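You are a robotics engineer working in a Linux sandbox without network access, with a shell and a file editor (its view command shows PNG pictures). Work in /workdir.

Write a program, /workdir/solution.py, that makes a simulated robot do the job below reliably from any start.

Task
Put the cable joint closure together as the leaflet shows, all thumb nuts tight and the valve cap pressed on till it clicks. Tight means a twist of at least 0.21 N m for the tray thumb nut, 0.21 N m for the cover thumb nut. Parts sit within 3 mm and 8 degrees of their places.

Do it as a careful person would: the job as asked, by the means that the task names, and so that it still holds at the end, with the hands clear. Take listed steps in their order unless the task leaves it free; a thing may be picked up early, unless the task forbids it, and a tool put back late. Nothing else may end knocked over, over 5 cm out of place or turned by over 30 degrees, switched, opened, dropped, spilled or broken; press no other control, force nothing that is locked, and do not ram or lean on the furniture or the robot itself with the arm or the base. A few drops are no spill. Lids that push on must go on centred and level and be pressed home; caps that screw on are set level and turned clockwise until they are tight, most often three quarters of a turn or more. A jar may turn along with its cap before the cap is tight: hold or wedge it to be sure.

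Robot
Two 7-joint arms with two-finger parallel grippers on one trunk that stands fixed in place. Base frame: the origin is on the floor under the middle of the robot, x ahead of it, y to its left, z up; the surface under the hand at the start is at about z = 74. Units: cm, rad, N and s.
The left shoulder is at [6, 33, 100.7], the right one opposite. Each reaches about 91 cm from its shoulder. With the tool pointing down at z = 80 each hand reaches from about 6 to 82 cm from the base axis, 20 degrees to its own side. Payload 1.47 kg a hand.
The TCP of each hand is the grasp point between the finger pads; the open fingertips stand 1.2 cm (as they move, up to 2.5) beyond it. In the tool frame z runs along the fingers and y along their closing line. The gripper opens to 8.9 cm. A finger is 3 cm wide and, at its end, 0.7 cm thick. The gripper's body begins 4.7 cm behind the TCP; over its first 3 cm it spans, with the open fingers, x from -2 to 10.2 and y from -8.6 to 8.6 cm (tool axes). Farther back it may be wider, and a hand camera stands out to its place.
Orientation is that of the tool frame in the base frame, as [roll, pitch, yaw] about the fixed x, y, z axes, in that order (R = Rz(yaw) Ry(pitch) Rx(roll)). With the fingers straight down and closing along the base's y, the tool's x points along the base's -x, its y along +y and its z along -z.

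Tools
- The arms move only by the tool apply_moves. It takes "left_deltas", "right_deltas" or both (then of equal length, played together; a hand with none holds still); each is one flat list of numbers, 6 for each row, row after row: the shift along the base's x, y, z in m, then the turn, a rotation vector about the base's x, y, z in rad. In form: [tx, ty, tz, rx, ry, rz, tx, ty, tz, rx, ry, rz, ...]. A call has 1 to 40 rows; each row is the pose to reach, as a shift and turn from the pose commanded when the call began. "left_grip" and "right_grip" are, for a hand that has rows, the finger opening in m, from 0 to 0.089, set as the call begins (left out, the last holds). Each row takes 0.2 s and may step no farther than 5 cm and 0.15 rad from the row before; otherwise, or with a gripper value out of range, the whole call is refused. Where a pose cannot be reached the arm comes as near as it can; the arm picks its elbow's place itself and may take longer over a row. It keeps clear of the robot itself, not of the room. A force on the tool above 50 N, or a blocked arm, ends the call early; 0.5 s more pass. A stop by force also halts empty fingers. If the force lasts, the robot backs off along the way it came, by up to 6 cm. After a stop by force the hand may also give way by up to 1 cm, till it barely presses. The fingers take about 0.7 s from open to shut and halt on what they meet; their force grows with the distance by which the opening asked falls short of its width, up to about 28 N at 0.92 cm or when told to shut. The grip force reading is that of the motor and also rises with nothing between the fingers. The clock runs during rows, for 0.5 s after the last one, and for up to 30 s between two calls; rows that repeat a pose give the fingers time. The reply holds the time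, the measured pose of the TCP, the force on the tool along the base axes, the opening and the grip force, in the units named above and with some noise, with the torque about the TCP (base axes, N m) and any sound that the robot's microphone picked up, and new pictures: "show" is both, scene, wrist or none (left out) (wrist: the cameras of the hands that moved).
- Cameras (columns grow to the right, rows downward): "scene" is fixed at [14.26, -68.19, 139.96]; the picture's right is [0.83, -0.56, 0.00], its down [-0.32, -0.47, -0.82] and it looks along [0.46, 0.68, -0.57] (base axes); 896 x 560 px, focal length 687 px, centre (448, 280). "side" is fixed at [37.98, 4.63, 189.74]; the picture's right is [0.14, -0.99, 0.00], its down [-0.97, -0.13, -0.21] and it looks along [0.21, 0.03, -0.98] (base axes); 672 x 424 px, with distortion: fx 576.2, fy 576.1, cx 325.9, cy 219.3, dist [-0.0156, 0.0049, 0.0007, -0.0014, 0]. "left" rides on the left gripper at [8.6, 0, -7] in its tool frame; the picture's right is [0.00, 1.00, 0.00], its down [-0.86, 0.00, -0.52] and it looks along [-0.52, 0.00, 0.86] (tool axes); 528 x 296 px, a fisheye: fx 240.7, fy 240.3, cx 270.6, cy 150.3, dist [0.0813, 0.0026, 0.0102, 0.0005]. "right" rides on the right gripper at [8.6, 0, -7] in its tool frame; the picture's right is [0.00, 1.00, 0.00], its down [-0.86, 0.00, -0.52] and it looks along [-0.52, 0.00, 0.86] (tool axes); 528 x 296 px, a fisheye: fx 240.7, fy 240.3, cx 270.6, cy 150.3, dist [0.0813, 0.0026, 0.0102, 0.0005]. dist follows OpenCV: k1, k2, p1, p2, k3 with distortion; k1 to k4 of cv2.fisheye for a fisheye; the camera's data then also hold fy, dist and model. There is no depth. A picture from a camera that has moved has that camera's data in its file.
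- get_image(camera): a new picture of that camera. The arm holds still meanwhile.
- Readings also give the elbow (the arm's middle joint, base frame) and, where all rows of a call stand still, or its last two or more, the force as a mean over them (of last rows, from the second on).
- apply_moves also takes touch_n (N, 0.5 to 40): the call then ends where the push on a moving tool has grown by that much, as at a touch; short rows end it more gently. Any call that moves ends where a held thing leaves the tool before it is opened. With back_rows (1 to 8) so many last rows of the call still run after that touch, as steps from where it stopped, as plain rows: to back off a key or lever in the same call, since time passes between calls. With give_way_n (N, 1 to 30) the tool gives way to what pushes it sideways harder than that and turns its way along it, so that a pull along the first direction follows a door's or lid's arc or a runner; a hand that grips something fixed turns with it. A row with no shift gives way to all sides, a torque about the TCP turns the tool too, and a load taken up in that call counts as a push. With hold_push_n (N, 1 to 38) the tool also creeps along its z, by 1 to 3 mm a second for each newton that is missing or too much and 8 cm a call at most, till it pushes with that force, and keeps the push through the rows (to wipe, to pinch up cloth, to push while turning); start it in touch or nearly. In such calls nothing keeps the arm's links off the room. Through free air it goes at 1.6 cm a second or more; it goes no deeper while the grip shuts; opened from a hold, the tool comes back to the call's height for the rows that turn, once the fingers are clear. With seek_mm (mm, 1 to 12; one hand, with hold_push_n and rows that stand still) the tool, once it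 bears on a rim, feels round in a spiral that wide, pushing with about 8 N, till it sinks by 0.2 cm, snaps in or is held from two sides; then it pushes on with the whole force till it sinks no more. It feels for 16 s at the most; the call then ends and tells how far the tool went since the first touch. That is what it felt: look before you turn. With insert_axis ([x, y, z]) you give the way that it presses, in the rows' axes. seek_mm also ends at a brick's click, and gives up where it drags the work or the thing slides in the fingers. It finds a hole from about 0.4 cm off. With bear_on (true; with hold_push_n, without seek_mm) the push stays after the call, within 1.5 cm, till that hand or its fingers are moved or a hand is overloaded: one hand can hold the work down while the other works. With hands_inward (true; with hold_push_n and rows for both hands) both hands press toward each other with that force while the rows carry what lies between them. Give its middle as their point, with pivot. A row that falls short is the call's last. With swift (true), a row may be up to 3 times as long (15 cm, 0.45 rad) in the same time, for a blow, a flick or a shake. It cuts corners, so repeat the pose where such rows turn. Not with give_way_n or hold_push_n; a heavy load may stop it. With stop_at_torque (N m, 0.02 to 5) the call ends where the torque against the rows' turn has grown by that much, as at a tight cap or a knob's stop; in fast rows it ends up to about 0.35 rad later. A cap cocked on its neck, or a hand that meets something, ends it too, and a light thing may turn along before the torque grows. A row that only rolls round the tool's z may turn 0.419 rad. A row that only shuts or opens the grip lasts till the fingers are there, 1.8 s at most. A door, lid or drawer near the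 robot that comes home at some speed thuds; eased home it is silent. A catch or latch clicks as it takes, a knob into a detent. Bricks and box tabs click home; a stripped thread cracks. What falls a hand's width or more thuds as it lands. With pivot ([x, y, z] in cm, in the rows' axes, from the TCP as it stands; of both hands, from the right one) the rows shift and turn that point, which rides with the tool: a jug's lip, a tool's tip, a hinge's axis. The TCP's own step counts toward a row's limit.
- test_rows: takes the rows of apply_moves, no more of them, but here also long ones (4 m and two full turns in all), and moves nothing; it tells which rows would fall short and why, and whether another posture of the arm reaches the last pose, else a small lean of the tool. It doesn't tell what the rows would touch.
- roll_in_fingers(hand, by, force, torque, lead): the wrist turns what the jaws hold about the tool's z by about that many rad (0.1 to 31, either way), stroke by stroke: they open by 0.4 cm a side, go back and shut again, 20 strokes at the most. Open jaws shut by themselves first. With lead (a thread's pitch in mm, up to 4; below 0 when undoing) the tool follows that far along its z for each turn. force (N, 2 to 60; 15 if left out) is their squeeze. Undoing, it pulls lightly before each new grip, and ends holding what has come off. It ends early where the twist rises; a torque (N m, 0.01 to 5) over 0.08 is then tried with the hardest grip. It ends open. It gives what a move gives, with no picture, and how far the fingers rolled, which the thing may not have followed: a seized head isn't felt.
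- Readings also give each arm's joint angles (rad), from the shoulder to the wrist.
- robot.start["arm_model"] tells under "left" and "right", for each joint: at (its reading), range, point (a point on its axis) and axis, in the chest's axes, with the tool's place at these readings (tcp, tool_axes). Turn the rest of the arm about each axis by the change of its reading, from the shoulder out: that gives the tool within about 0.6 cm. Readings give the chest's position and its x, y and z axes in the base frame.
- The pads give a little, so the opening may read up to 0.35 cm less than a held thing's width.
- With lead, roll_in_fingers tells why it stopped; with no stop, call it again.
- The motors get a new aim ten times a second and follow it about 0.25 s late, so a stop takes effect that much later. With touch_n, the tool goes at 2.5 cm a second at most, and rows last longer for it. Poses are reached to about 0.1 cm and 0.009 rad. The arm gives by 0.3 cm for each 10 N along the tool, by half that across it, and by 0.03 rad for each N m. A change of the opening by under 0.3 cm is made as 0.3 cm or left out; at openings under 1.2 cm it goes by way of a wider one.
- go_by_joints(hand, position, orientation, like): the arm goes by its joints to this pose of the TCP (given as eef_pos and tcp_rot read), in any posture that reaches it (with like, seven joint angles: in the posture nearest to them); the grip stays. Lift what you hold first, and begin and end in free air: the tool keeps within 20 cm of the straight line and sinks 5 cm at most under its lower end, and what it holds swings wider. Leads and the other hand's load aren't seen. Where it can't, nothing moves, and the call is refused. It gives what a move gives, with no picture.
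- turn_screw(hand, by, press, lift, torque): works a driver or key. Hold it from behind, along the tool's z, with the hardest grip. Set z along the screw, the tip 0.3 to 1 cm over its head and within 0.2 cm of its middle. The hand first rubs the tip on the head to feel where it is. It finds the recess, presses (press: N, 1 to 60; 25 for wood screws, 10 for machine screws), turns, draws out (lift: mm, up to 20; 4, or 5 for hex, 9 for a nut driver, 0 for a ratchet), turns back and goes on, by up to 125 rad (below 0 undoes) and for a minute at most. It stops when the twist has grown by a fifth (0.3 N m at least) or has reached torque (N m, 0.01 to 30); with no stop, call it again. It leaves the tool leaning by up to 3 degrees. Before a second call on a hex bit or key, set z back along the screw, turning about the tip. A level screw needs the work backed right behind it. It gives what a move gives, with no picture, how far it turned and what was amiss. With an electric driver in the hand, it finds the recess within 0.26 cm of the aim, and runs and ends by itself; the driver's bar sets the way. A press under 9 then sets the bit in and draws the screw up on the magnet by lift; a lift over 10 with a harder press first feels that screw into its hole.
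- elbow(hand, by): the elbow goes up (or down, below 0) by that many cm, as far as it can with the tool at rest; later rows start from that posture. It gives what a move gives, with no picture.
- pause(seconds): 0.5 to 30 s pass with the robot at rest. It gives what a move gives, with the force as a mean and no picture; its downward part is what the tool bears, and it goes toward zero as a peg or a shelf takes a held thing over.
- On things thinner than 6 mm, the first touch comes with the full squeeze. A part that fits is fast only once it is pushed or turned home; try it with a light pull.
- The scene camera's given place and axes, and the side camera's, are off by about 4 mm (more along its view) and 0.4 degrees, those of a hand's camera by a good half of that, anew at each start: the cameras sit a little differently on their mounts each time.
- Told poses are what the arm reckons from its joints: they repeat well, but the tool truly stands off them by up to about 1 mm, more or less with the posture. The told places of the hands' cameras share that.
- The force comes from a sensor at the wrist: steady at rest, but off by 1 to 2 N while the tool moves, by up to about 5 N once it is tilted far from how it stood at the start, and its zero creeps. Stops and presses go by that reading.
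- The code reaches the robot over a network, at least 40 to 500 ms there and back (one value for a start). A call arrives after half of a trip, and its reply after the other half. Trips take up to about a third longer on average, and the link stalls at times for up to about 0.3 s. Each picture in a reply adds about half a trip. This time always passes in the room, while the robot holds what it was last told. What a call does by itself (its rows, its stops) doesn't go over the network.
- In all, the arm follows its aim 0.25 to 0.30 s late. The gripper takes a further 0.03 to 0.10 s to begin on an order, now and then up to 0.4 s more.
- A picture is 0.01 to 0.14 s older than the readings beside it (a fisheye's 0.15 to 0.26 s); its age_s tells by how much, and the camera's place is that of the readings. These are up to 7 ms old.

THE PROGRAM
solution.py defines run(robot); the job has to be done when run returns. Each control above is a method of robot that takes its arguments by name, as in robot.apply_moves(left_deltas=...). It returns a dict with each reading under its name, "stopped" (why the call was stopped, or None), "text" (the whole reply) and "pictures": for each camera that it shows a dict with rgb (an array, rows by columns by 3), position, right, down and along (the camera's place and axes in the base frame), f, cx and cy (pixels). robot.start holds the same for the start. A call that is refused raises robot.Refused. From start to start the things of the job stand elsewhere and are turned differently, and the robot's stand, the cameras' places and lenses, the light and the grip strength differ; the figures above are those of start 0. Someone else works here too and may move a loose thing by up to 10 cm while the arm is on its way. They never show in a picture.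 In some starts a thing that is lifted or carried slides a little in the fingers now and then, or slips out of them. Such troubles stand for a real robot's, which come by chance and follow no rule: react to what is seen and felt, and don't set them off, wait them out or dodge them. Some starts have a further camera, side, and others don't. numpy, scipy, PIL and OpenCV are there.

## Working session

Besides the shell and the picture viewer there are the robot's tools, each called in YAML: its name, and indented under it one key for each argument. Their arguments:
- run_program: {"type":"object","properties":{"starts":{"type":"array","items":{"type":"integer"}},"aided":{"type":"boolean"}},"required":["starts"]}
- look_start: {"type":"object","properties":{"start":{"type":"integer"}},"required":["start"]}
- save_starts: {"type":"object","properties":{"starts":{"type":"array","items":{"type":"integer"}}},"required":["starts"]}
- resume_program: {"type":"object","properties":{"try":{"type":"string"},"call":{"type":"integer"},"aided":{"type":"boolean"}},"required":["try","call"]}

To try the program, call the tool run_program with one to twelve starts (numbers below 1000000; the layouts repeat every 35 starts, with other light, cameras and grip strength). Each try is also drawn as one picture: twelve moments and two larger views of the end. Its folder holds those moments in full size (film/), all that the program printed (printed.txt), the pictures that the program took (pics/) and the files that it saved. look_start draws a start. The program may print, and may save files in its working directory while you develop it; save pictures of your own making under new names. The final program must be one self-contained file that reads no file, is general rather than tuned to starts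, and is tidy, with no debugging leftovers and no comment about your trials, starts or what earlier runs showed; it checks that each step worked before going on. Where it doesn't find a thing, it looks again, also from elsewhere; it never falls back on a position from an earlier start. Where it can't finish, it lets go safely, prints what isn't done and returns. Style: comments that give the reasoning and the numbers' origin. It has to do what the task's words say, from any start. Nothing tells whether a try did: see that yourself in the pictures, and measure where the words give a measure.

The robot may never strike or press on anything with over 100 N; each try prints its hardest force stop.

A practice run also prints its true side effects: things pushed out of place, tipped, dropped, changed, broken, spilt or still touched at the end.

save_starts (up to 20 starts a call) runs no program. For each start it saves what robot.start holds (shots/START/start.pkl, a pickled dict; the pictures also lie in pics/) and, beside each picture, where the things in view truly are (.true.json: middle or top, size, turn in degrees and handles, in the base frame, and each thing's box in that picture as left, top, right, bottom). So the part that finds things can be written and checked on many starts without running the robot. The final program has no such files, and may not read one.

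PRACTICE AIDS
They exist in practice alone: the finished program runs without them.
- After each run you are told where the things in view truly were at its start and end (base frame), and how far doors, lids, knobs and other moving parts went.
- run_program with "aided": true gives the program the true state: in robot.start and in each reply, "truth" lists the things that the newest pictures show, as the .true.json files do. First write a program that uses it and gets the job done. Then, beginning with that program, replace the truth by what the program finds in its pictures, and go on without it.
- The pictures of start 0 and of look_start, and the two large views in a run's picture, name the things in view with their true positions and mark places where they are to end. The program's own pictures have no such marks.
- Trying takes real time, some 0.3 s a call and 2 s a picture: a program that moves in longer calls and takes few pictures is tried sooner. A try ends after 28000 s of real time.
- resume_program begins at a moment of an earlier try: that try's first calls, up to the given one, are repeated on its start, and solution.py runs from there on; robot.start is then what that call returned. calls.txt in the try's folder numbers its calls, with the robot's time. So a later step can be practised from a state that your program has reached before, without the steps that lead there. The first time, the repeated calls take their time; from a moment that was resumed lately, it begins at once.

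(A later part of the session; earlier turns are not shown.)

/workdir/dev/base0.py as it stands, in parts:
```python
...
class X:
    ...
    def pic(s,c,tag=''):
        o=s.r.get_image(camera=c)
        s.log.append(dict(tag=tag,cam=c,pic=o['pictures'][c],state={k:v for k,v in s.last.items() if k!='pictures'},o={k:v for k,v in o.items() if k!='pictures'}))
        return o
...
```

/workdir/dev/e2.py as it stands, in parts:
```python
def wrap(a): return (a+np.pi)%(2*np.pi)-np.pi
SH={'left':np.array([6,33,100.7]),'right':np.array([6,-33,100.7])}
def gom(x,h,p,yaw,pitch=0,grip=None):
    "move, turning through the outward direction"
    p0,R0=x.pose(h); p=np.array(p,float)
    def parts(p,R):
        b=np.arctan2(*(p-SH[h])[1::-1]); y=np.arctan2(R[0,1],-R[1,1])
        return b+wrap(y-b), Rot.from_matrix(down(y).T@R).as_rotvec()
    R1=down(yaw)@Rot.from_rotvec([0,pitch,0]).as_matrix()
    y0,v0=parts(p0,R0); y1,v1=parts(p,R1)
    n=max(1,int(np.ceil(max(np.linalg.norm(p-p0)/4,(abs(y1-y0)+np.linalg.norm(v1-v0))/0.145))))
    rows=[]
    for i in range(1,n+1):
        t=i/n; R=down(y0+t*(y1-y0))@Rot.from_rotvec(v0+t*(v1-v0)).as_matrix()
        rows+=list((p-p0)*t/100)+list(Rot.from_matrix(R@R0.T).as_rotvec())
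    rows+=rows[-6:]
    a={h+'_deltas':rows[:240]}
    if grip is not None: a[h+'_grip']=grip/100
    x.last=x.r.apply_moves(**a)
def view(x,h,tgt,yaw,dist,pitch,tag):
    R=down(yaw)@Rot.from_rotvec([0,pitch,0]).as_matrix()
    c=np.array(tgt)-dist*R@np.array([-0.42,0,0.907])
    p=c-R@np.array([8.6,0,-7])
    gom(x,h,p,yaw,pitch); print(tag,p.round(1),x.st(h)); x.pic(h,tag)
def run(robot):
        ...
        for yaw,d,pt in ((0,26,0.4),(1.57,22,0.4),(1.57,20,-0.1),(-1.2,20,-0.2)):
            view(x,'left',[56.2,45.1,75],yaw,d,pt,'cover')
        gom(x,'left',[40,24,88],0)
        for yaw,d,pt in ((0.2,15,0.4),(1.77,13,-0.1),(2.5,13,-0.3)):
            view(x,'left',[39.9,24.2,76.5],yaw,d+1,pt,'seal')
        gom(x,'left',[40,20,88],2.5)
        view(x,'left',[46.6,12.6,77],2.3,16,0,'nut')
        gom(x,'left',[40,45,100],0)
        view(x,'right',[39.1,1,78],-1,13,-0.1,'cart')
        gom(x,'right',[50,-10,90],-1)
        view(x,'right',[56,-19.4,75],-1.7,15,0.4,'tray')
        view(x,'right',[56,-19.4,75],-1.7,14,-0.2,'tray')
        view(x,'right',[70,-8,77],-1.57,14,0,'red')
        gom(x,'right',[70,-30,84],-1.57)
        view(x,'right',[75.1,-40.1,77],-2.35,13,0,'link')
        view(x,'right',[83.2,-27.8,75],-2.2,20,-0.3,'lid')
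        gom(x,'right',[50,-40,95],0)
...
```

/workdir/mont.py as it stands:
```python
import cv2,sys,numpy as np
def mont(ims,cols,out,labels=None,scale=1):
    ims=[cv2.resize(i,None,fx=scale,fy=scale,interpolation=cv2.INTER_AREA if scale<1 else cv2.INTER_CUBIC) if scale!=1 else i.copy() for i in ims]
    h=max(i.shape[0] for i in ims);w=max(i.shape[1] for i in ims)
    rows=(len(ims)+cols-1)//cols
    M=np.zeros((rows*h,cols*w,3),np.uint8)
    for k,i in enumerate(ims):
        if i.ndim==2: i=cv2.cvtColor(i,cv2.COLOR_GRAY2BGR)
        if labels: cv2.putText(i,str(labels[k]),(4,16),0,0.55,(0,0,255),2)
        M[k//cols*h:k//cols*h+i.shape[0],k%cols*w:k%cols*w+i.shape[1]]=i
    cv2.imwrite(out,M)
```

run_program:
  starts: [0]
  aided: true

```text
start 0: the program ran to its end; ended at 62 s after 76 calls; force stops 0; side effects: none; picture: runs/004_start0/film.png
truly, at the start (base frame, cm): closure shell middle [58.8, 13.0, 77.7], turned -89.0 degrees; cable seal middle [39.9, 24.2, 75.7], turned 11.0 degrees; blanking seal middle [73.6, -10.0, 75.7], turned 50.0 degrees; blanking seal middle [72.3, 18.6, 75.7], turned 164.0 degrees; cable seal middle [70.8, 9.1, 75.7], turned -159.0 degrees; desiccant cartridge middle [39.1, 1.0, 76.3], turned -39.0 degrees; earth link middle [75.1, -40.1, 76.0], turned -135.0 degrees; splice tray middle [56.0, -19.4, 74.5], turned -7.0 degrees; splice tray middle [72.6, -18.8, 74.5], turned -4.0 degrees; splice tray middle [62.3, -35.9, 74.5], turned -178.0 degrees; splice tray middle [58.5, -10.5, 74.5], turned 1.0 degrees; tray lid middle [83.2, -27.8, 75.2], turned 6.0 degrees; closure cover middle [56.2, 45.1, 76.1], turned -6.0 degrees; tray thumb nut middle [84.2, 36.2, 74.8], turned 105.0 degrees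; cover thumb nut middle [46.6, 12.6, 74.8], turned -43.0 degrees; cover thumb nut middle [79.6, 42.0, 74.8], turned -49.0 degrees
truly, at the end (base frame, cm): closure shell middle [58.8, 13.0, 77.7], turned -89.0 degrees; cable seal middle [39.9, 24.2, 75.7], turned 11.0 degrees; blanking seal middle [73.6, -10.0, 75.7], turned 50.0 degrees; blanking seal middle [72.3, 18.6, 75.7], turned 164.0 degrees; cable seal middle [70.8, 9.1, 75.7], turned -159.0 degrees; desiccant cartridge middle [39.1, 1.0, 76.3], turned -39.0 degrees; earth link middle [75.1, -40.1, 76.0], turned -135.0 degrees; splice tray middle [56.0, -19.4, 74.5], turned -7.0 degrees; splice tray middle [72.6, -18.8, 74.5], turned -4.0 degrees; splice tray middle [62.3, -35.9, 74.5], turned -178.0 degrees; splice tray middle [58.5, -10.5, 74.5], turned 1.0 degrees; tray lid middle [83.2, -27.8, 75.2], turned 6.0 degrees; closure cover middle [56.2, 45.1, 76.1], turned -6.0 degrees; tray thumb nut middle [84.2, 36.2, 74.8], turned 105.0 degrees; cover thumb nut middle [46.6, 12.6, 74.8], turned -43.0 degrees; cover thumb nut middle [79.6, 42.0, 74.8], turned -49.0 degrees
0.03, -0.03, -0.01] w=8.89 g=0.1 q=[-1.929, -1.632, 1.265, 1.763, 1.573, 1.885, 3.06] stop=None
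seal [40.6 23.7 82.7] t=27.2 p=[59.36, 21.33, 86.26] r=[3.14, -0.002, -2.682] F=[-0.2, 0.4, 0.0] T=[-0.06, -0.03, 0.0] w=8.89 g=0.1 q=[-1.929, -1.632, 1.265, 1.763, 1.573, 1.885, 3.06] stop=None
nut [47.9 11.2 84.5] t=29.1 p=[59.36, 21.33, 86.26] r=[3.14, -0.002, -2.682] F=[-0.3, 0.3, 0.1] T=[-0.04, -0.04, -0.01] w=8.89 g=0.1 q=[-1.929, -1.632, 1.265, 1.763, 1.573, 1.885, 3.06] stop=None
cart [37.7  3.2 83.1] t=34.6 p=[38.43, -0.78, 85.4] r=[-3.137, 0.086, -0.688] F=[-0.2, 0.1, 0.3] T=[-0.01, -0.03, 0.01] w=8.89 g=0.1 q=[0.503, 0.126, 0.251, 2.246, 0.077, 0.78, 1.384] stop=None
tray [ 56.6 -14.7  80.2] t=38.9 p=[56.55, -14.66, 80.19] r=[-3.14, -0.403, -1.698] F=[0.0, -0.1, 0.2] T=[0.03, 0.01, 0.0] w=8.89 g=0.0 q=[0.546, 0.6, -0.087, 1.7, -0.319, 1.098, 2.351] stop=None
tray [ 56.2 -17.9  81.1] t=40.8 p=[56.23, -17.92, 81.13] r=[3.14, 0.199, -1.702] F=[-0.2, 0.0, 0.1] T=[0.0, -0.04, -0.01] w=8.89 g=0.1 q=[0.126, 0.361, 0.117, 2.084, 0.243, 0.644, 1.745] stop=None
red [70.  -5.3 82.7] t=42.9 p=[69.98, -5.28, 82.69] r=[-3.14, 0.0, -1.573] F=[-0.2, -0.1, 0.2] T=[0.01, -0.03, 0.01] w=8.89 g=0.1 q=[0.394, 0.986, 0.028, 0.953, -0.024, 1.201, 1.991] stop=None
link [ 77.3 -37.9  81.8] t=47.5 p=[77.31, -37.94, 81.79] r=[3.14, 0.005, -2.347] F=[-0.1, -0.5, 0.0] T=[0.07, 0.0, 0.0] w=8.89 g=0.0 q=[-0.009, 1.14, -0.168, 0.71, 0.162, 1.299, 2.225] stop=None
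lid [ 81.4 -30.3  85.7] t=49.2 p=[81.4, -30.26, 85.71] r=[-3.138, 0.298, -2.196] F=[-0.1, 0.0, -0.2] T=[0.01, -0.02, 0.0] w=8.89 g=0.1 q=[-0.024, 1.108, -0.023, 0.709, 0.29, 1.166, 2.07] stop=None
t=55.2 p=[49.98, -39.98, 94.99] r=[3.138, 0.0, 0.0] F=[-0.1, -0.1, 0.2] T=[0.02, -0.02, 0.0] w=6.47 g=0.1 q=[-0.283, -0.061, 0.124, 2.161, 0.003, 1.04, -0.161] stop=None
t=56.8 p=[49.98, -39.98, 94.99] r=[3.138, 0.0, 0.0] F=[-0.1, 0.0, 0.2] T=[0.0, -0.02, 0.0] w=3.99 g=0.1 q=[-0.283, -0.061, 0.124, 2.161, 0.003, 1.04, -0.161] stop=None
t=58.4 p=[49.98, -39.98, 94.99] r=[3.138, 0.0, 0.0] F=[-0.1, 0.0, 0.1] T=[0.0, -0.01, 0.0] w=2.48 g=0.0 q=[-0.283, -0.061, 0.124, 2.161, 0.003, 1.04, -0.161] stop=None
t=60.0 p=[49.98, -39.98, 94.99] r=[3.138, 0.0, 0.0] F=[-0.1, 0.1, 0.3] T=[0.0, -0.01, 0.0] w=1.29 g=0.1 q=[-0.283, -0.061, 0.124, 2.161, 0.003, 1.04, -0.161] stop=None
t=61.6 p=[49.98, -39.98, 94.99] r=[3.138, 0.0, 0.0] F=[-0.2, 0.1, 0.2] T=[0.0, -0.03, 0.0] w=0.0 g=22.8 q=[-0.283, -0.061, 0.124, 2.161, 0.003, 1.04, -0.161] stop=None
```

```bash
ls /workdir/runs
```

```text
003_start0
004_start0
```

```bash
cd /workdir; cut -c1-250 runs/004_start0/printed.txt | sed 's/F=.*q=/q=/' | head -22
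```

```text
shell [57.4 14.9 93.6] t=4.7 p=[46.8, 29.59, 101.39] r=[-3.138, 0.003, -2.196] q=[-2.34, -1.902, 0.513, 1.984, 1.506, 2.655, 3.063] stop=None
shell [58.8  8.7 93.2] t=5.6 p=[46.79, 29.56, 101.47] r=[-3.137, 0.002, -2.197] q=[-2.339, -1.899, 0.515, 1.984, 1.506, 2.655, 3.063] stop=None
shell [53.7 13.  88.9] t=6.6 p=[46.79, 29.56, 101.47] r=[-3.137, 0.002, -2.197] q=[-2.339, -1.899, 0.515, 1.984, 1.506, 2.655, 3.063] stop=None
shell [60.3 13.  91.8] t=7.5 p=[46.79, 29.56, 101.47] r=[-3.137, 0.002, -2.197] q=[-2.339, -1.899, 0.515, 1.984, 1.506, 2.655, 3.063] stop=None
shell [58.8 10.7 93.6] t=8.5 p=[46.79, 29.56, 101.47] r=[-3.137, 0.002, -2.197] q=[-2.339, -1.899, 0.515, 1.984, 1.506, 2.655, 3.063] stop=None
shell [58.8 13.  91.8] t=9.5 p=[47.23, 28.92, 100.86] r=[3.136, -0.007, -2.232] q=[-2.344, -1.916, 0.51, 1.972, 1.539, 2.672, 3.058] stop=None
shellend [59.8 22.2 86.3] t=11.6 p=[59.79, 22.25, 86.28] r=[-3.138, 0.0, -2.899] q=[-1.986, -1.728, 1.183, 1.758, 1.665, 1.977, 2.833] stop=None
shellend [58.8 23.  86.3] t=13.0 p=[59.6, 22.31, 86.37] r=[3.14, -0.002, -2.663] q=[-1.977, -1.71, 1.197, 1.761, 1.644, 1.965, 3.063] stop=None
shellend [54.9 22.  84.6] t=13.9 p=[59.61, 22.34, 86.37] r=[3.14, -0.002, -2.665] q=[-1.977, -1.71, 1.197, 1.761, 1.644, 1.963, 3.061] stop=None
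shellend [58.8 21.  86.3] t=14.9 p=[59.54, 22.37, 86.28] r=[3.141, -0.004, -2.665] q=[-1.939, -1.607, 1.285, 1.765, 1.552, 1.861, 3.056] stop=None
shellend [58.8  3.  86.3] t=15.9 p=[59.55, 22.42, 86.27] r=[3.14, -0.002, -2.665] q=[-1.939, -1.609, 1.285, 1.766, 1.552, 1.861, 3.056] stop=None
shellend [54.9  4.  84.6] t=16.8 p=[59.55, 22.41, 86.27] r=[3.14, -0.002, -2.665] q=[-1.939, -1.609, 1.285, 1.766, 1.552, 1.861, 3.056] stop=None
shellend [58.8  5.  86.3] t=17.8 p=[59.38, 22.38, 86.29] r=[3.14, -0.002, -2.665] q=[-1.936, -1.609, 1.285, 1.772, 1.55, 1.861, 3.056] stop=None
shellend [59.8  4.2 86.3] t=18.8 p=[59.36, 21.34, 86.27] r=[3.14, -0.002, -2.681] q=[-1.929, -1.632, 1.265, 1.763, 1.573, 1.885, 3.06] stop=None
cover [51.9 45.1 91.2] t=20.6 p=[59.36, 21.33, 86.26] r=[3.14, -0.002, -2.682] q=[-1.929, -1.632, 1.265, 1.763, 1.573, 1.885, 3.06] stop=None
cover [56.2 40.6 87.2] t=21.5 p=[59.36, 21.33, 86.26] r=[3.14, -0.002, -2.682] q=[-1.929, -1.632, 1.265, 1.763, 1.573, 1.885, 3.06] stop=None
cover [56.2 46.  86.1] t=22.5 p=[59.36, 21.33, 86.26] r=[3.14, -0.002, -2.682] q=[-1.929, -1.632, 1.265, 1.763, 1.573, 1.885, 3.06] stop=None
cover [56.9 43.2 86. ] t=23.4 p=[59.36, 21.33, 86.26] r=[3.14, -0.002, -2.682] q=[-1.929, -1.632, 1.265, 1.763, 1.573, 1.885, 3.06] stop=None
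seal [35.3 23.3 82.7] t=25.2 p=[59.36, 21.33, 86.26] r=[3.14, -0.002, -2.682] q=[-1.929, -1.632, 1.265, 1.763, 1.573, 1.885, 3.06] stop=None
seal [40.3 22.1 82.4] t=26.2 p=[59.36, 21.33, 86.26] r=[3.14, -0.002, -2.682] q=[-1.929, -1.632, 1.265, 1.763, 1.573, 1.885, 3.06] stop=None
seal [40.6 23.7 82.7] t=27.2 p=[59.36, 21.33, 86.26] r=[3.14, -0.002, -2.682] q=[-1.929, -1.632, 1.265, 1.763, 1.573, 1.885, 3.06] stop=None
nut [47.9 11.2 84.5] t=29.1 p=[59.36, 21.33, 86.26] r=[3.14, -0.002, -2.682] q=[-1.929, -1.632, 1.265, 1.763, 1.573, 1.885, 3.06] stop=None
```

```bash
cd /workdir; python3 - <<'E'
s=open('dev/e2.py').read()
s=s.replace("y0,v0=parts(p0,R0); y1,v1=parts(p,R1)","""y0,v0=parts(p0,R0); y1,v1=parts(p,R1)
    g=np.arctan2(*(p0-SH[h])[1::-1])+x.last[h+'_joint angles'][6]*(1 if h=='left' else -1); y0=g+wrap(y0-g)""")
a=s.index("        view(x,'right',[39.1"); b=s.index("    finally")
s=s[:a]+s[b:]
s=s.replace("x.pic(h,tag)","t=time.time(); x.pic(h,tag); print('pic',time.time()-t)").replace("x.last=x.r.apply_moves(**a)","t=time.time(); x.last=x.r.apply_moves(**a); print('mv',n,time.time()-t)")
open('dev/e3.py','w').write(s)
E
cat dev/base0.py dev/e3.py > solution.py
```

```text
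(no output)
```

run_program:
  starts: [0]

```text
start 0: the program ran to its end; ended at 77 s after 49 calls; force stops 0; side effects: none; picture: runs/005_start0/film.png
truly, at the start (base frame, cm): closure shell middle [58.8, 13.0, 77.7], turned -89.0 degrees; cable seal middle [39.9, 24.2, 75.7], turned 11.0 degrees; blanking seal middle [73.6, -10.0, 75.7], turned 50.0 degrees; blanking seal middle [72.3, 18.6, 75.7], turned 164.0 degrees; cable seal middle [70.8, 9.1, 75.7], turned -159.0 degrees; desiccant cartridge middle [39.1, 1.0, 76.3], turned -39.0 degrees; earth link middle [75.1, -40.1, 76.0], turned -135.0 degrees; splice tray middle [56.0, -19.4, 74.5], turned -7.0 degrees; splice tray middle [72.6, -18.8, 74.5], turned -4.0 degrees; splice tray middle [62.3, -35.9, 74.5], turned -178.0 degrees; splice tray middle [58.5, -10.5, 74.5], turned 1.0 degrees; tray lid middle [83.2, -27.8, 75.2], turned 6.0 degrees; closure cover middle [56.2, 45.1, 76.1], turned -6.0 degrees; tray thumb nut middle [84.2, 36.2, 74.8], turned 105.0 degrees; cover thumb nut middle [46.6, 12.6, 74.8], turned -43.0 degrees; cover thumb nut middle [79.6, 42.0, 74.8], turned -49.0 degrees
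truly, at the end (base frame, cm): closure shell middle [58.8, 13.0, 77.7], turned -89.0 degrees; cable seal middle [39.9, 24.2, 75.7], turned 11.0 degrees; blanking seal middle [73.6, -10.0, 75.7], turned 50.0 degrees; blanking seal middle [72.3, 18.6, 75.7], turned 164.0 degrees; cable seal middle [70.8, 9.1, 75.7], turned -159.0 degrees; desiccant cartridge middle [39.1, 1.0, 76.3], turned -39.0 degrees; earth link middle [75.1, -40.1, 76.0], turned -135.0 degrees; splice tray middle [56.0, -19.4, 74.5], turned -7.0 degrees; splice tray middle [72.6, -18.8, 74.5], turned -4.0 degrees; splice tray middle [62.3, -35.9, 74.5], turned -178.0 degrees; splice tray middle [58.5, -10.5, 74.5], turned 1.0 degrees; tray lid middle [83.2, -27.8, 75.2], turned 6.0 degrees; closure cover middle [56.2, 45.1, 76.1], turned -6.0 degrees; tray thumb nut middle [84.2, 36.2, 74.8], turned 105.0 degrees; cover thumb nut middle [46.6, 12.6, 74.8], turned -43.0 degrees; cover thumb nut middle [79.6, 42.0, 74.8], turned -49.0 degrees
4819
shellend [58.8  5.  86.3] t=39.5 p=[58.84, 5.09, 86.32] r=[-3.138, -0.002, -1.569] F=[-0.2, 0.2, 0.2] T=[-0.03, -0.03, 0.0] w=8.89 g=0.1 q=[-0.401, 1.112, 1.388, 1.553, -1.105, 1.412, -0.497] stop=None
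pic 1.353076696395874
mv 10 4.332190752029419
shellend [59.8  4.2 86.3] t=42.4 p=[59.81, 4.24, 86.38] r=[-3.14, -0.002, -2.897] F=[-0.2, 0.3, 0.2] T=[-0.04, -0.02, 0.0] w=8.89 g=0.1 q=[-0.361, 1.215, 1.468, 1.471, -1.204, 1.508, -1.817] stop=None
pic 1.1076796054840088
mv 20 6.734541177749634
mv 3 2.097054958343506
cover [51.9 45.1 91.2] t=48.8 p=[51.84, 45.05, 91.1] r=[3.138, -0.396, -0.005] F=[-0.1, 0.1, 0.3] T=[0.01, 0.03, -0.01] w=8.89 g=0.1 q=[-1.934, 0.92, 1.744, 2.386, -1.187, 0.857, 0.501] stop=None
pic 1.4264249801635742
mv 11 3.327103614807129
cover [56.2 40.6 87.2] t=52.0 p=[56.22, 40.68, 87.2] r=[-3.133, -0.403, 1.571] F=[-0.4, 0.3, -0.2] T=[0.0, -0.02, -0.02] w=8.89 g=0.0 q=[-1.018, 0.553, 1.169, 1.99, -0.991, 1.223, 2.19] stop=None
pic 1.1092171669006348
mv 4 2.14058780670166
cover [56.2 46.  86.1] t=53.8 p=[56.21, 45.99, 86.11] r=[3.136, 0.101, 1.569] F=[-0.1, 0.0, -0.2] T=[0.0, -0.02, 0.01] w=8.89 g=0.2 q=[-1.375, 0.778, 1.293, 1.929, -0.737, 1.098, 1.785] stop=None
pic 1.4671692848205566
mv 20 6.697441339492798
cover [56.9 43.2 86. ] t=58.7 p=[56.92, 43.17, 85.95] r=[-3.142, 0.201, -1.199] F=[0.0, 0.2, -0.2] T=[-0.03, 0.03, 0.0] w=8.89 g=0.0 q=[-1.216, 1.054, 1.494, 1.855, -1.206, 1.529, -0.618] stop=None
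pic 1.3456833362579346
mv 10 3.666027784347534
mv 5 1.8766834735870361
seal [35.3 23.3 82.7] t=63.5 p=[35.39, 23.29, 82.68] r=[-3.14, -0.394, 0.202] F=[0.1, 0.3, 0.7] T=[-0.02, 0.07, -0.01] w=8.89 g=0.0 q=[-1.801, 0.806, 2.061, 2.936, -1.435, 0.878, 1.632] stop=None
pic 1.0259003639221191
mv 15 3.509615182876587
seal [40.3 22.1 82.4] t=67.5 p=[40.35, 22.16, 82.46] r=[3.138, 0.098, 1.773] F=[-0.3, 0.5, 0.2] T=[-0.08, -0.05, 0.01] w=8.89 g=0.1 q=[-1.567, 0.531, 1.765, 2.627, -0.7, 0.707, 2.546] stop=None
pic 1.2413945198059082
mv 7 2.932805061340332
seal [40.6 23.7 82.7] t=69.8 p=[40.6, 23.61, 82.71] r=[3.14, 0.3, 2.496] F=[0.0, 0.3, 0.4] T=[-0.03, 0.0, 0.0] w=8.89 g=0.1 q=[-2.061, 0.368, 2.128, 2.838, -0.546, 0.284, 3.063] stop=None
pic 1.0005648136138916
mv 3 1.7465581893920898
mv 4 2.131101608276367
nut [47.9 11.2 84.5] t=73.2 p=[47.87, 11.21, 84.5] r=[-3.135, 0.002, 2.297] F=[0.0, 0.1, 0.4] T=[-0.01, -0.03, 0.0] w=8.89 g=0.1 q=[-2.002, -0.229, 2.463, 2.196, 0.215, 0.78, 2.616] stop=None
pic 1.292445421218872
mv 16 4.7876365184783936
```

```bash
cd /workdir; grep -E '^(pic|mv)' runs/005_start0/printed.txt | cut -c1-12| tr '\n' ' '; python3 -c "
import pickle,cv2
from mont import *
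L=pickle.load(open('runs/005_start0/log.pkl','rb'))
mont([L[i]['pic']['rgb'][...,::-1] for i in range(6)],2,'v/a.png',list(range(6)),scale=1.8)
mont([L[i]['pic']['rgb'][...,::-1] for i in range(6,14)],2,'v/b.png',list(range(6,14)),scale=1.7)
"
```

```text
mv 8 2.28551 mv 7 1.86567 pic 1.831238 mv 8 2.53481 pic 1.419875 mv 12 4.7045 pic 1.052404 mv 4 2.52774 pic 1.626270 mv 11 4.4085 pic 1.210785 mv 10 4.1330 pic 1.391182 mv 3 1.81766 pic 1.112685 mv 10 2.9516 pic 1.057246 mv 13 5.3288 pic 1.522540 mv 13 4.1559 pic 1.261401 mv 5 2.63868 pic 1.744205 mv 13 5.1966 pic 1.011564 mv 13 4.5653 pic 1.353076 mv 10 4.3321 pic 1.107679 mv 20 6.7345 mv 3 2.09705 pic 1.426424 mv 11 3.3271 pic 1.109217 mv 4 2.14058 pic 1.467169 mv 20 6.6974 pic 1.345683 mv 10 3.6660 mv 5 1.87668 pic 1.025900 mv 15 3.5096 pic 1.241394 mv 7 2.93280 pic 1.000564 mv 3 1.74655 mv 4 2.13110 pic 1.292445 mv 16 4.7876 
```

View /workdir/v/a.png

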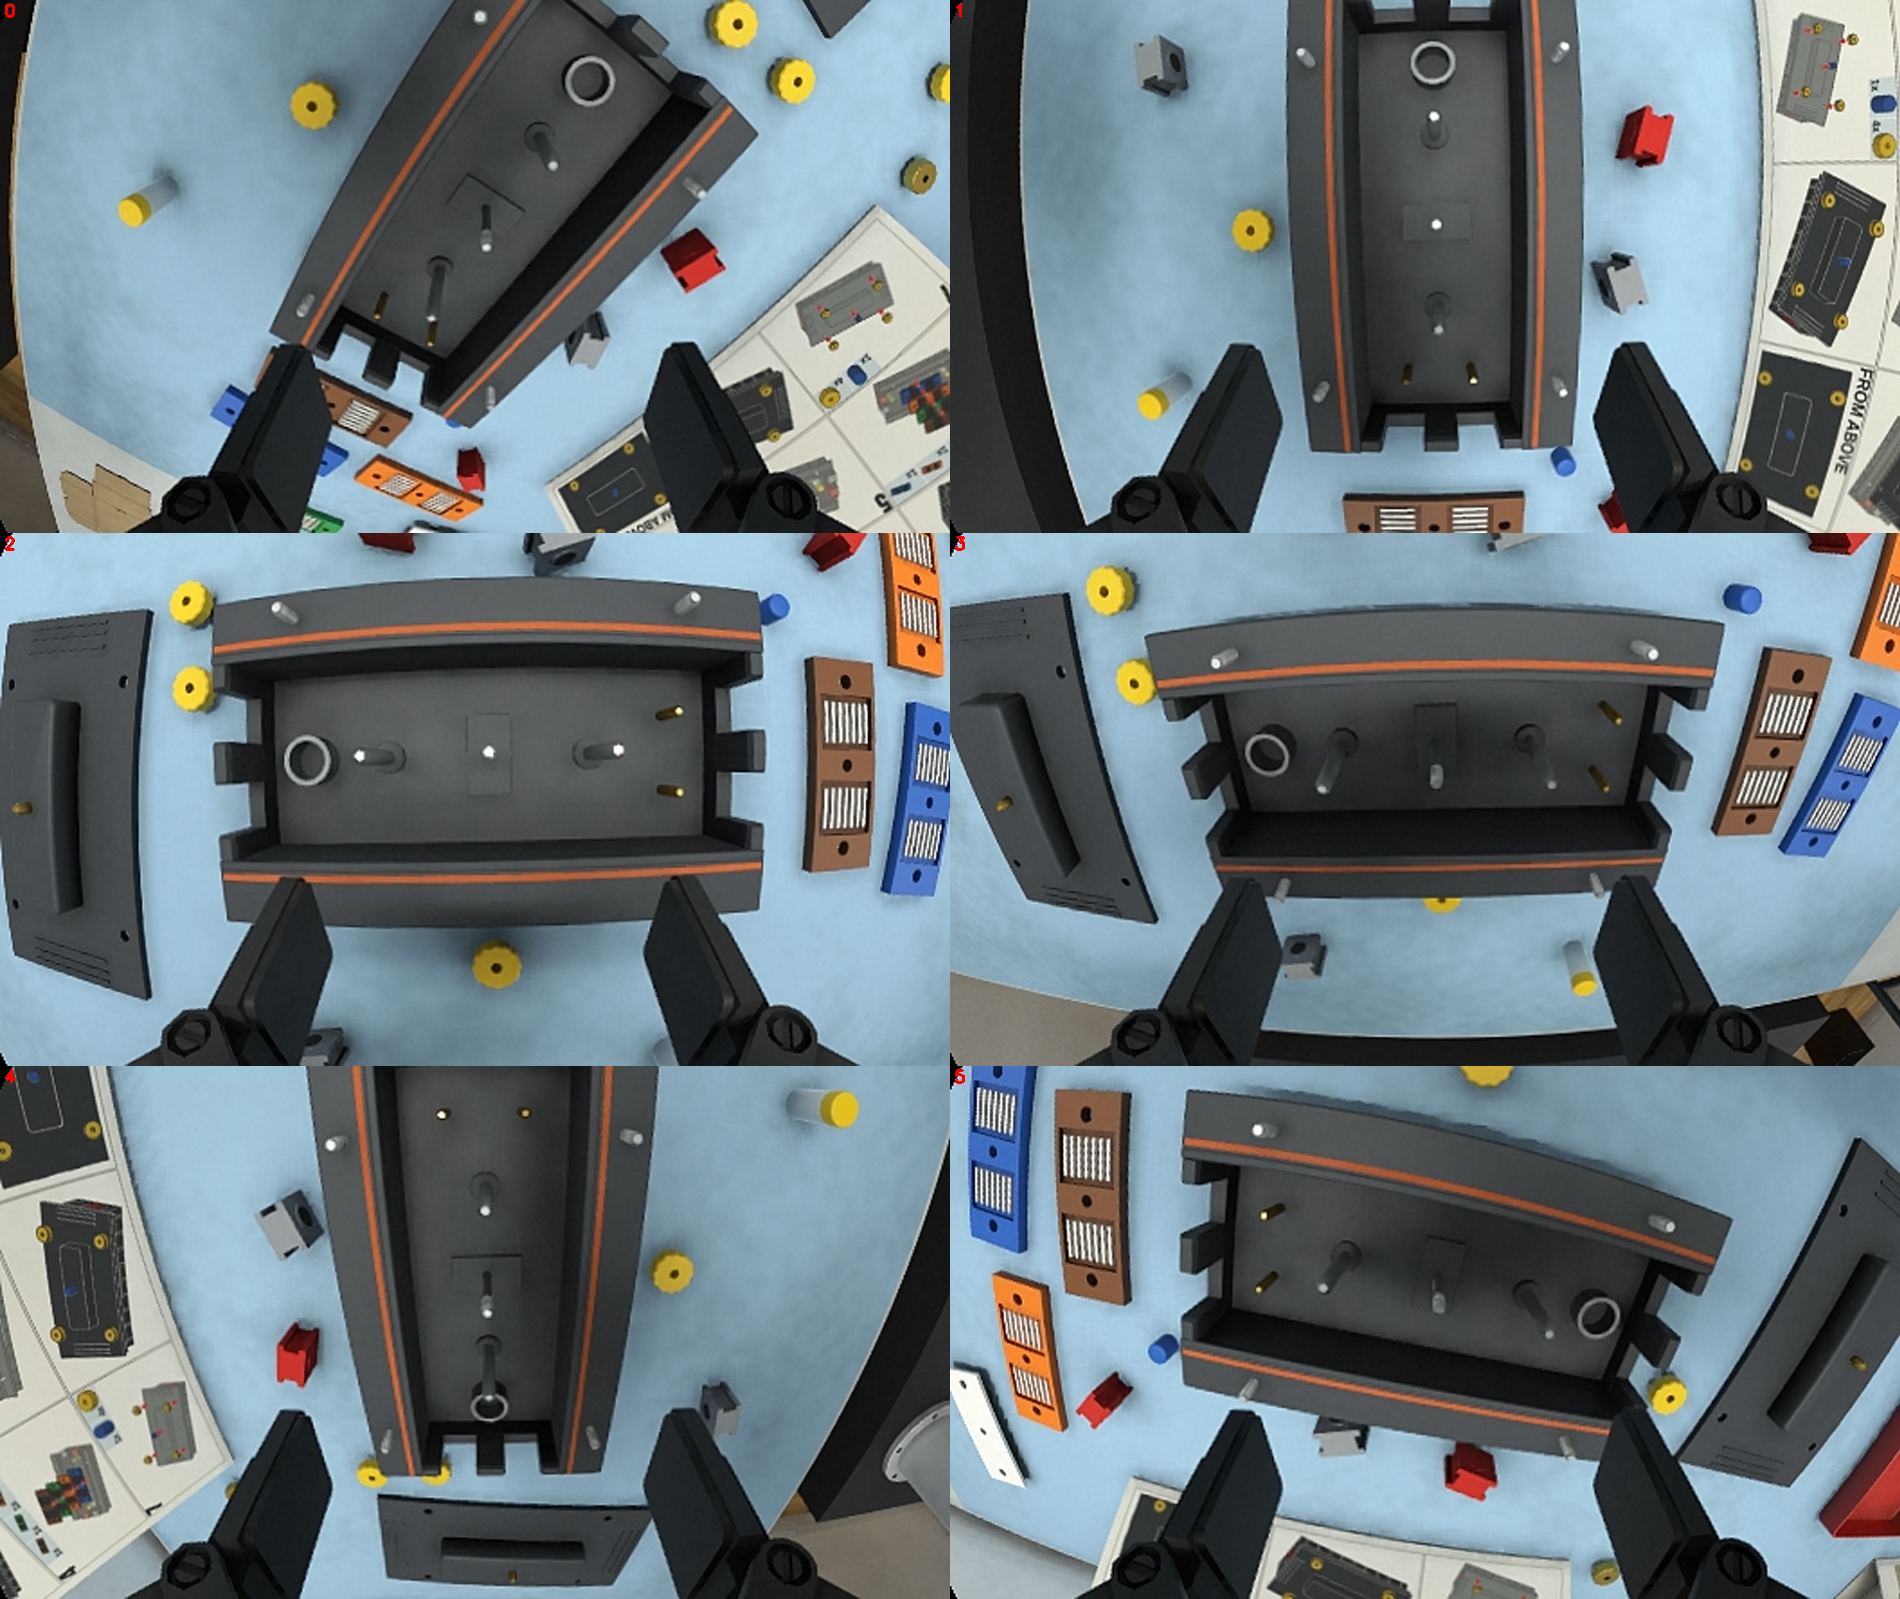

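View /workdir/v/b.png

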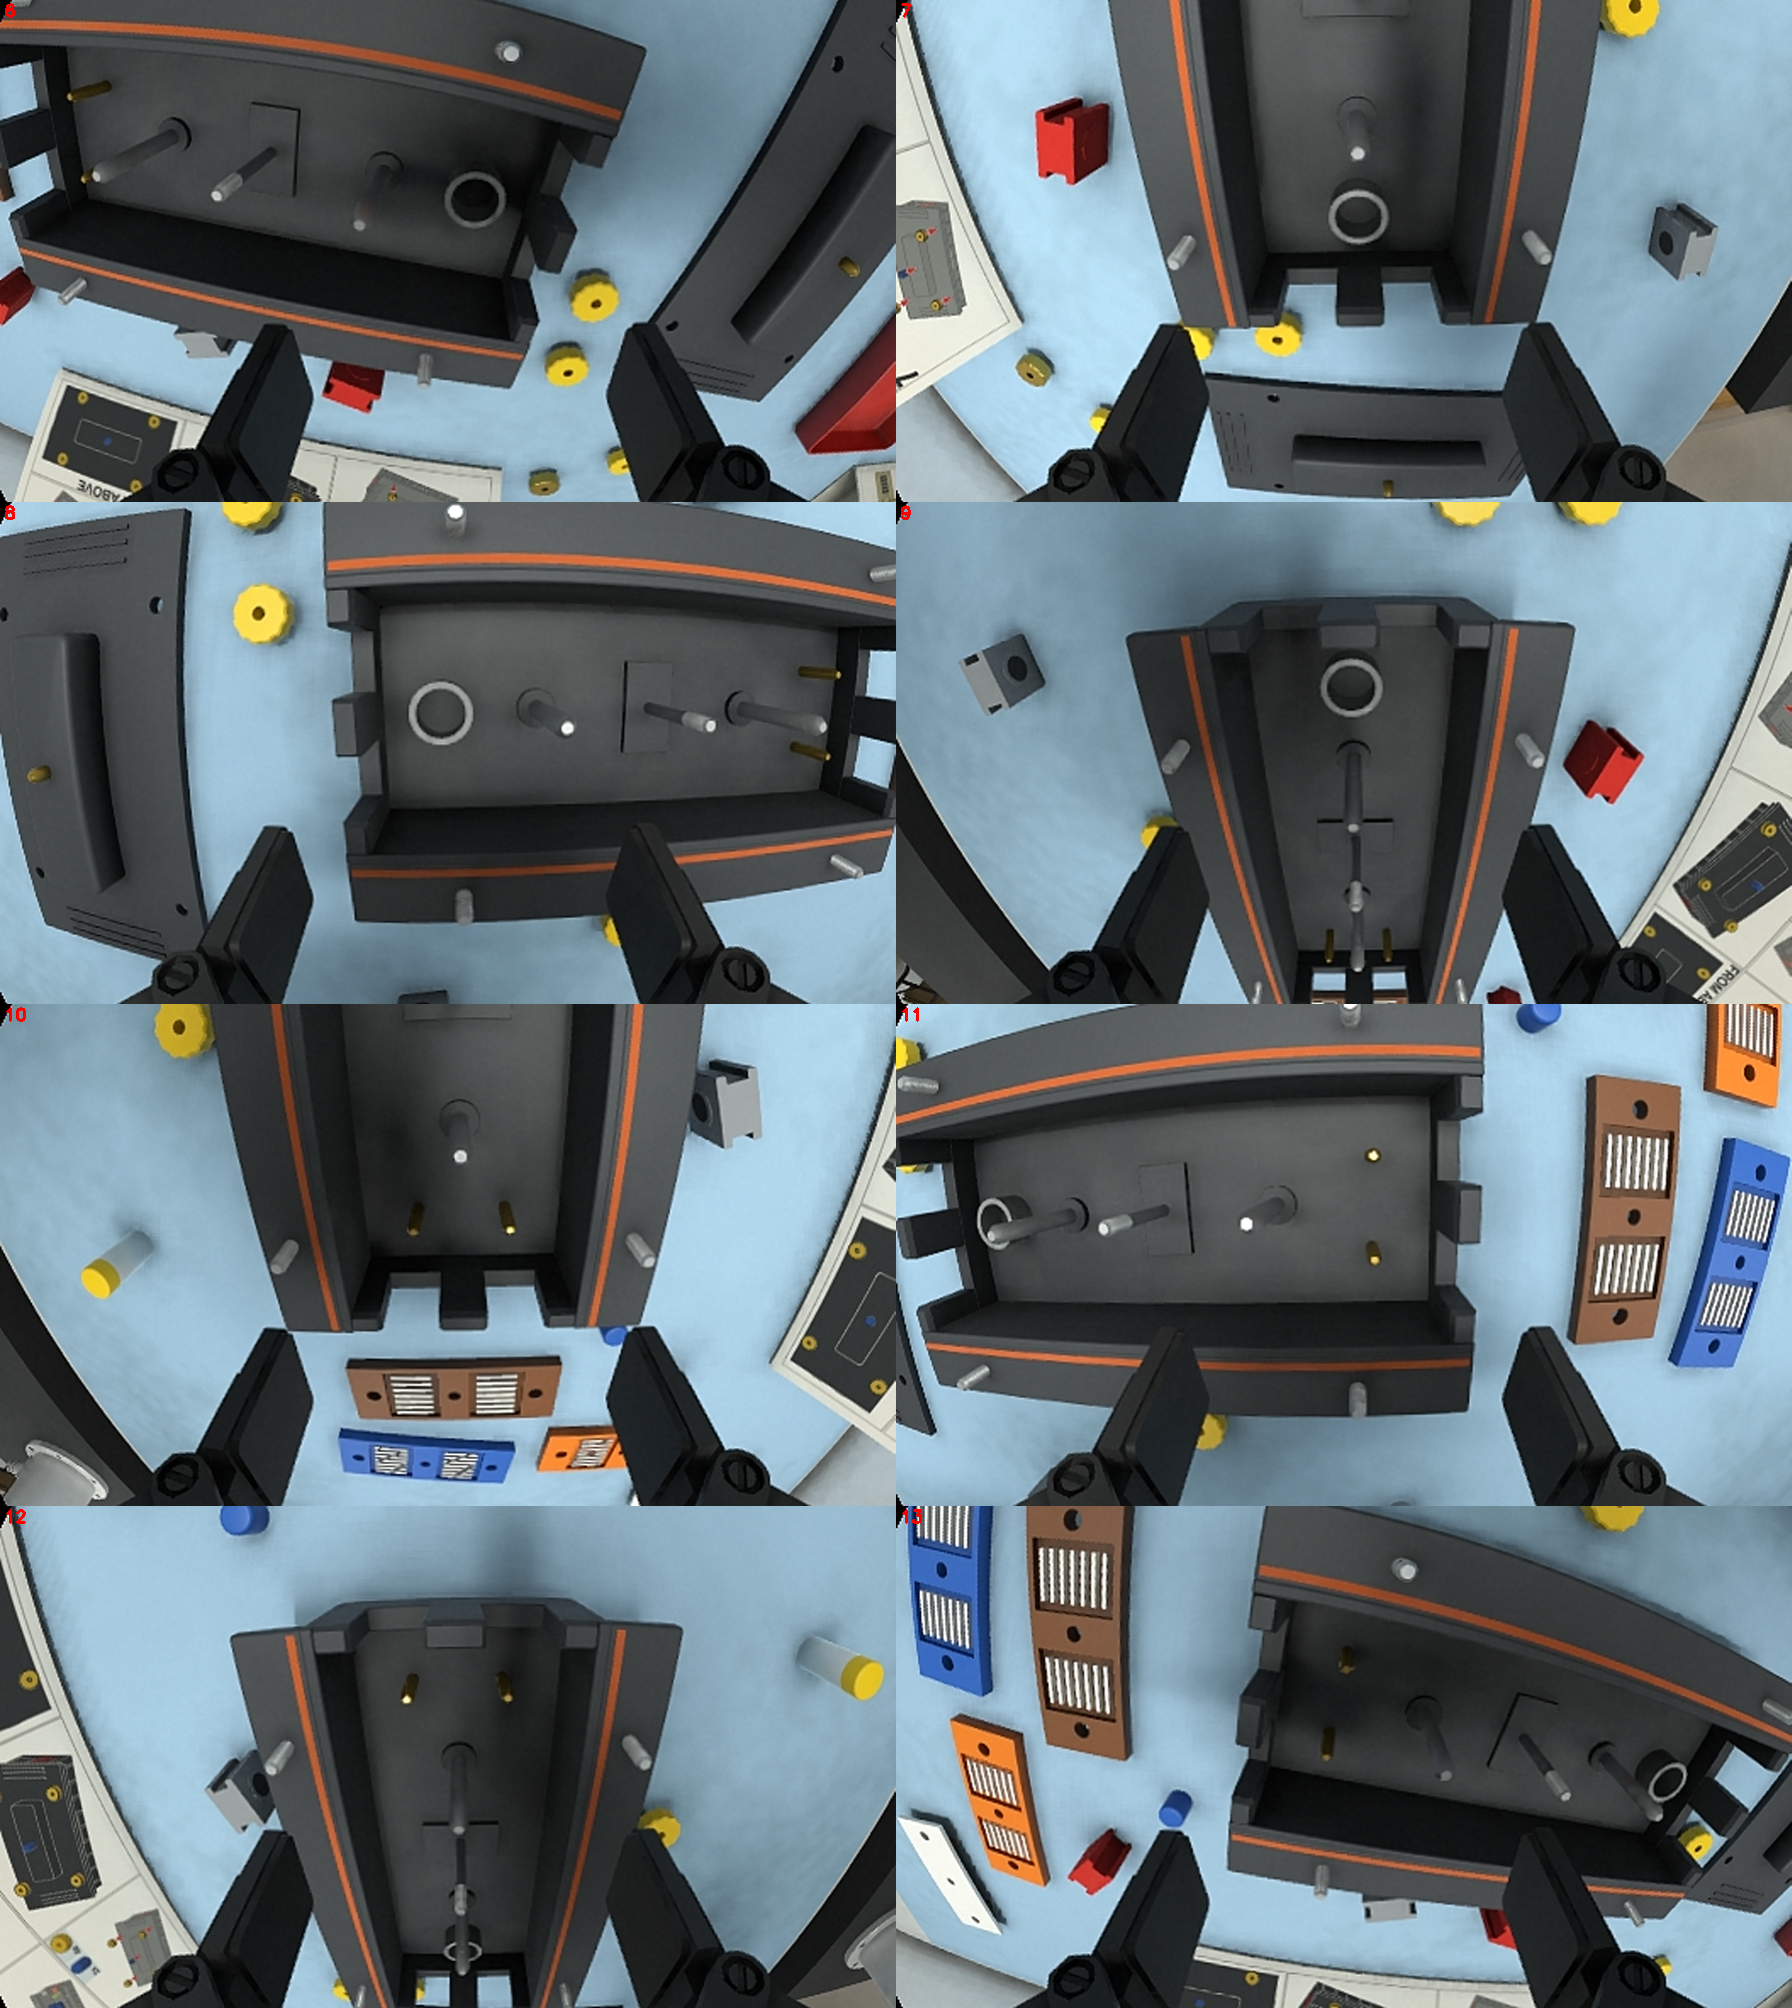

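```bash
cd /workdir; python3 -c "
import pickle,cv2
from mont import *
L=pickle.load(open('runs/005_start0/log.pkl','rb'))
mont([L[i]['pic']['rgb'][...,::-1] for i in (14,15,17,18,19,20)],2,'v/a.png',(14,15,17,18,19,20),scale=1.7)
L=pickle.load(open('runs/004_start0/log.pkl','rb'))
I=(22,23,24,25,26,27,30,32)
mont([L[i]['pic']['rgb'][...,::-1] for i in I],2,'v/b.png',I,scale=1.7)
"
```

```text
(no output)
```

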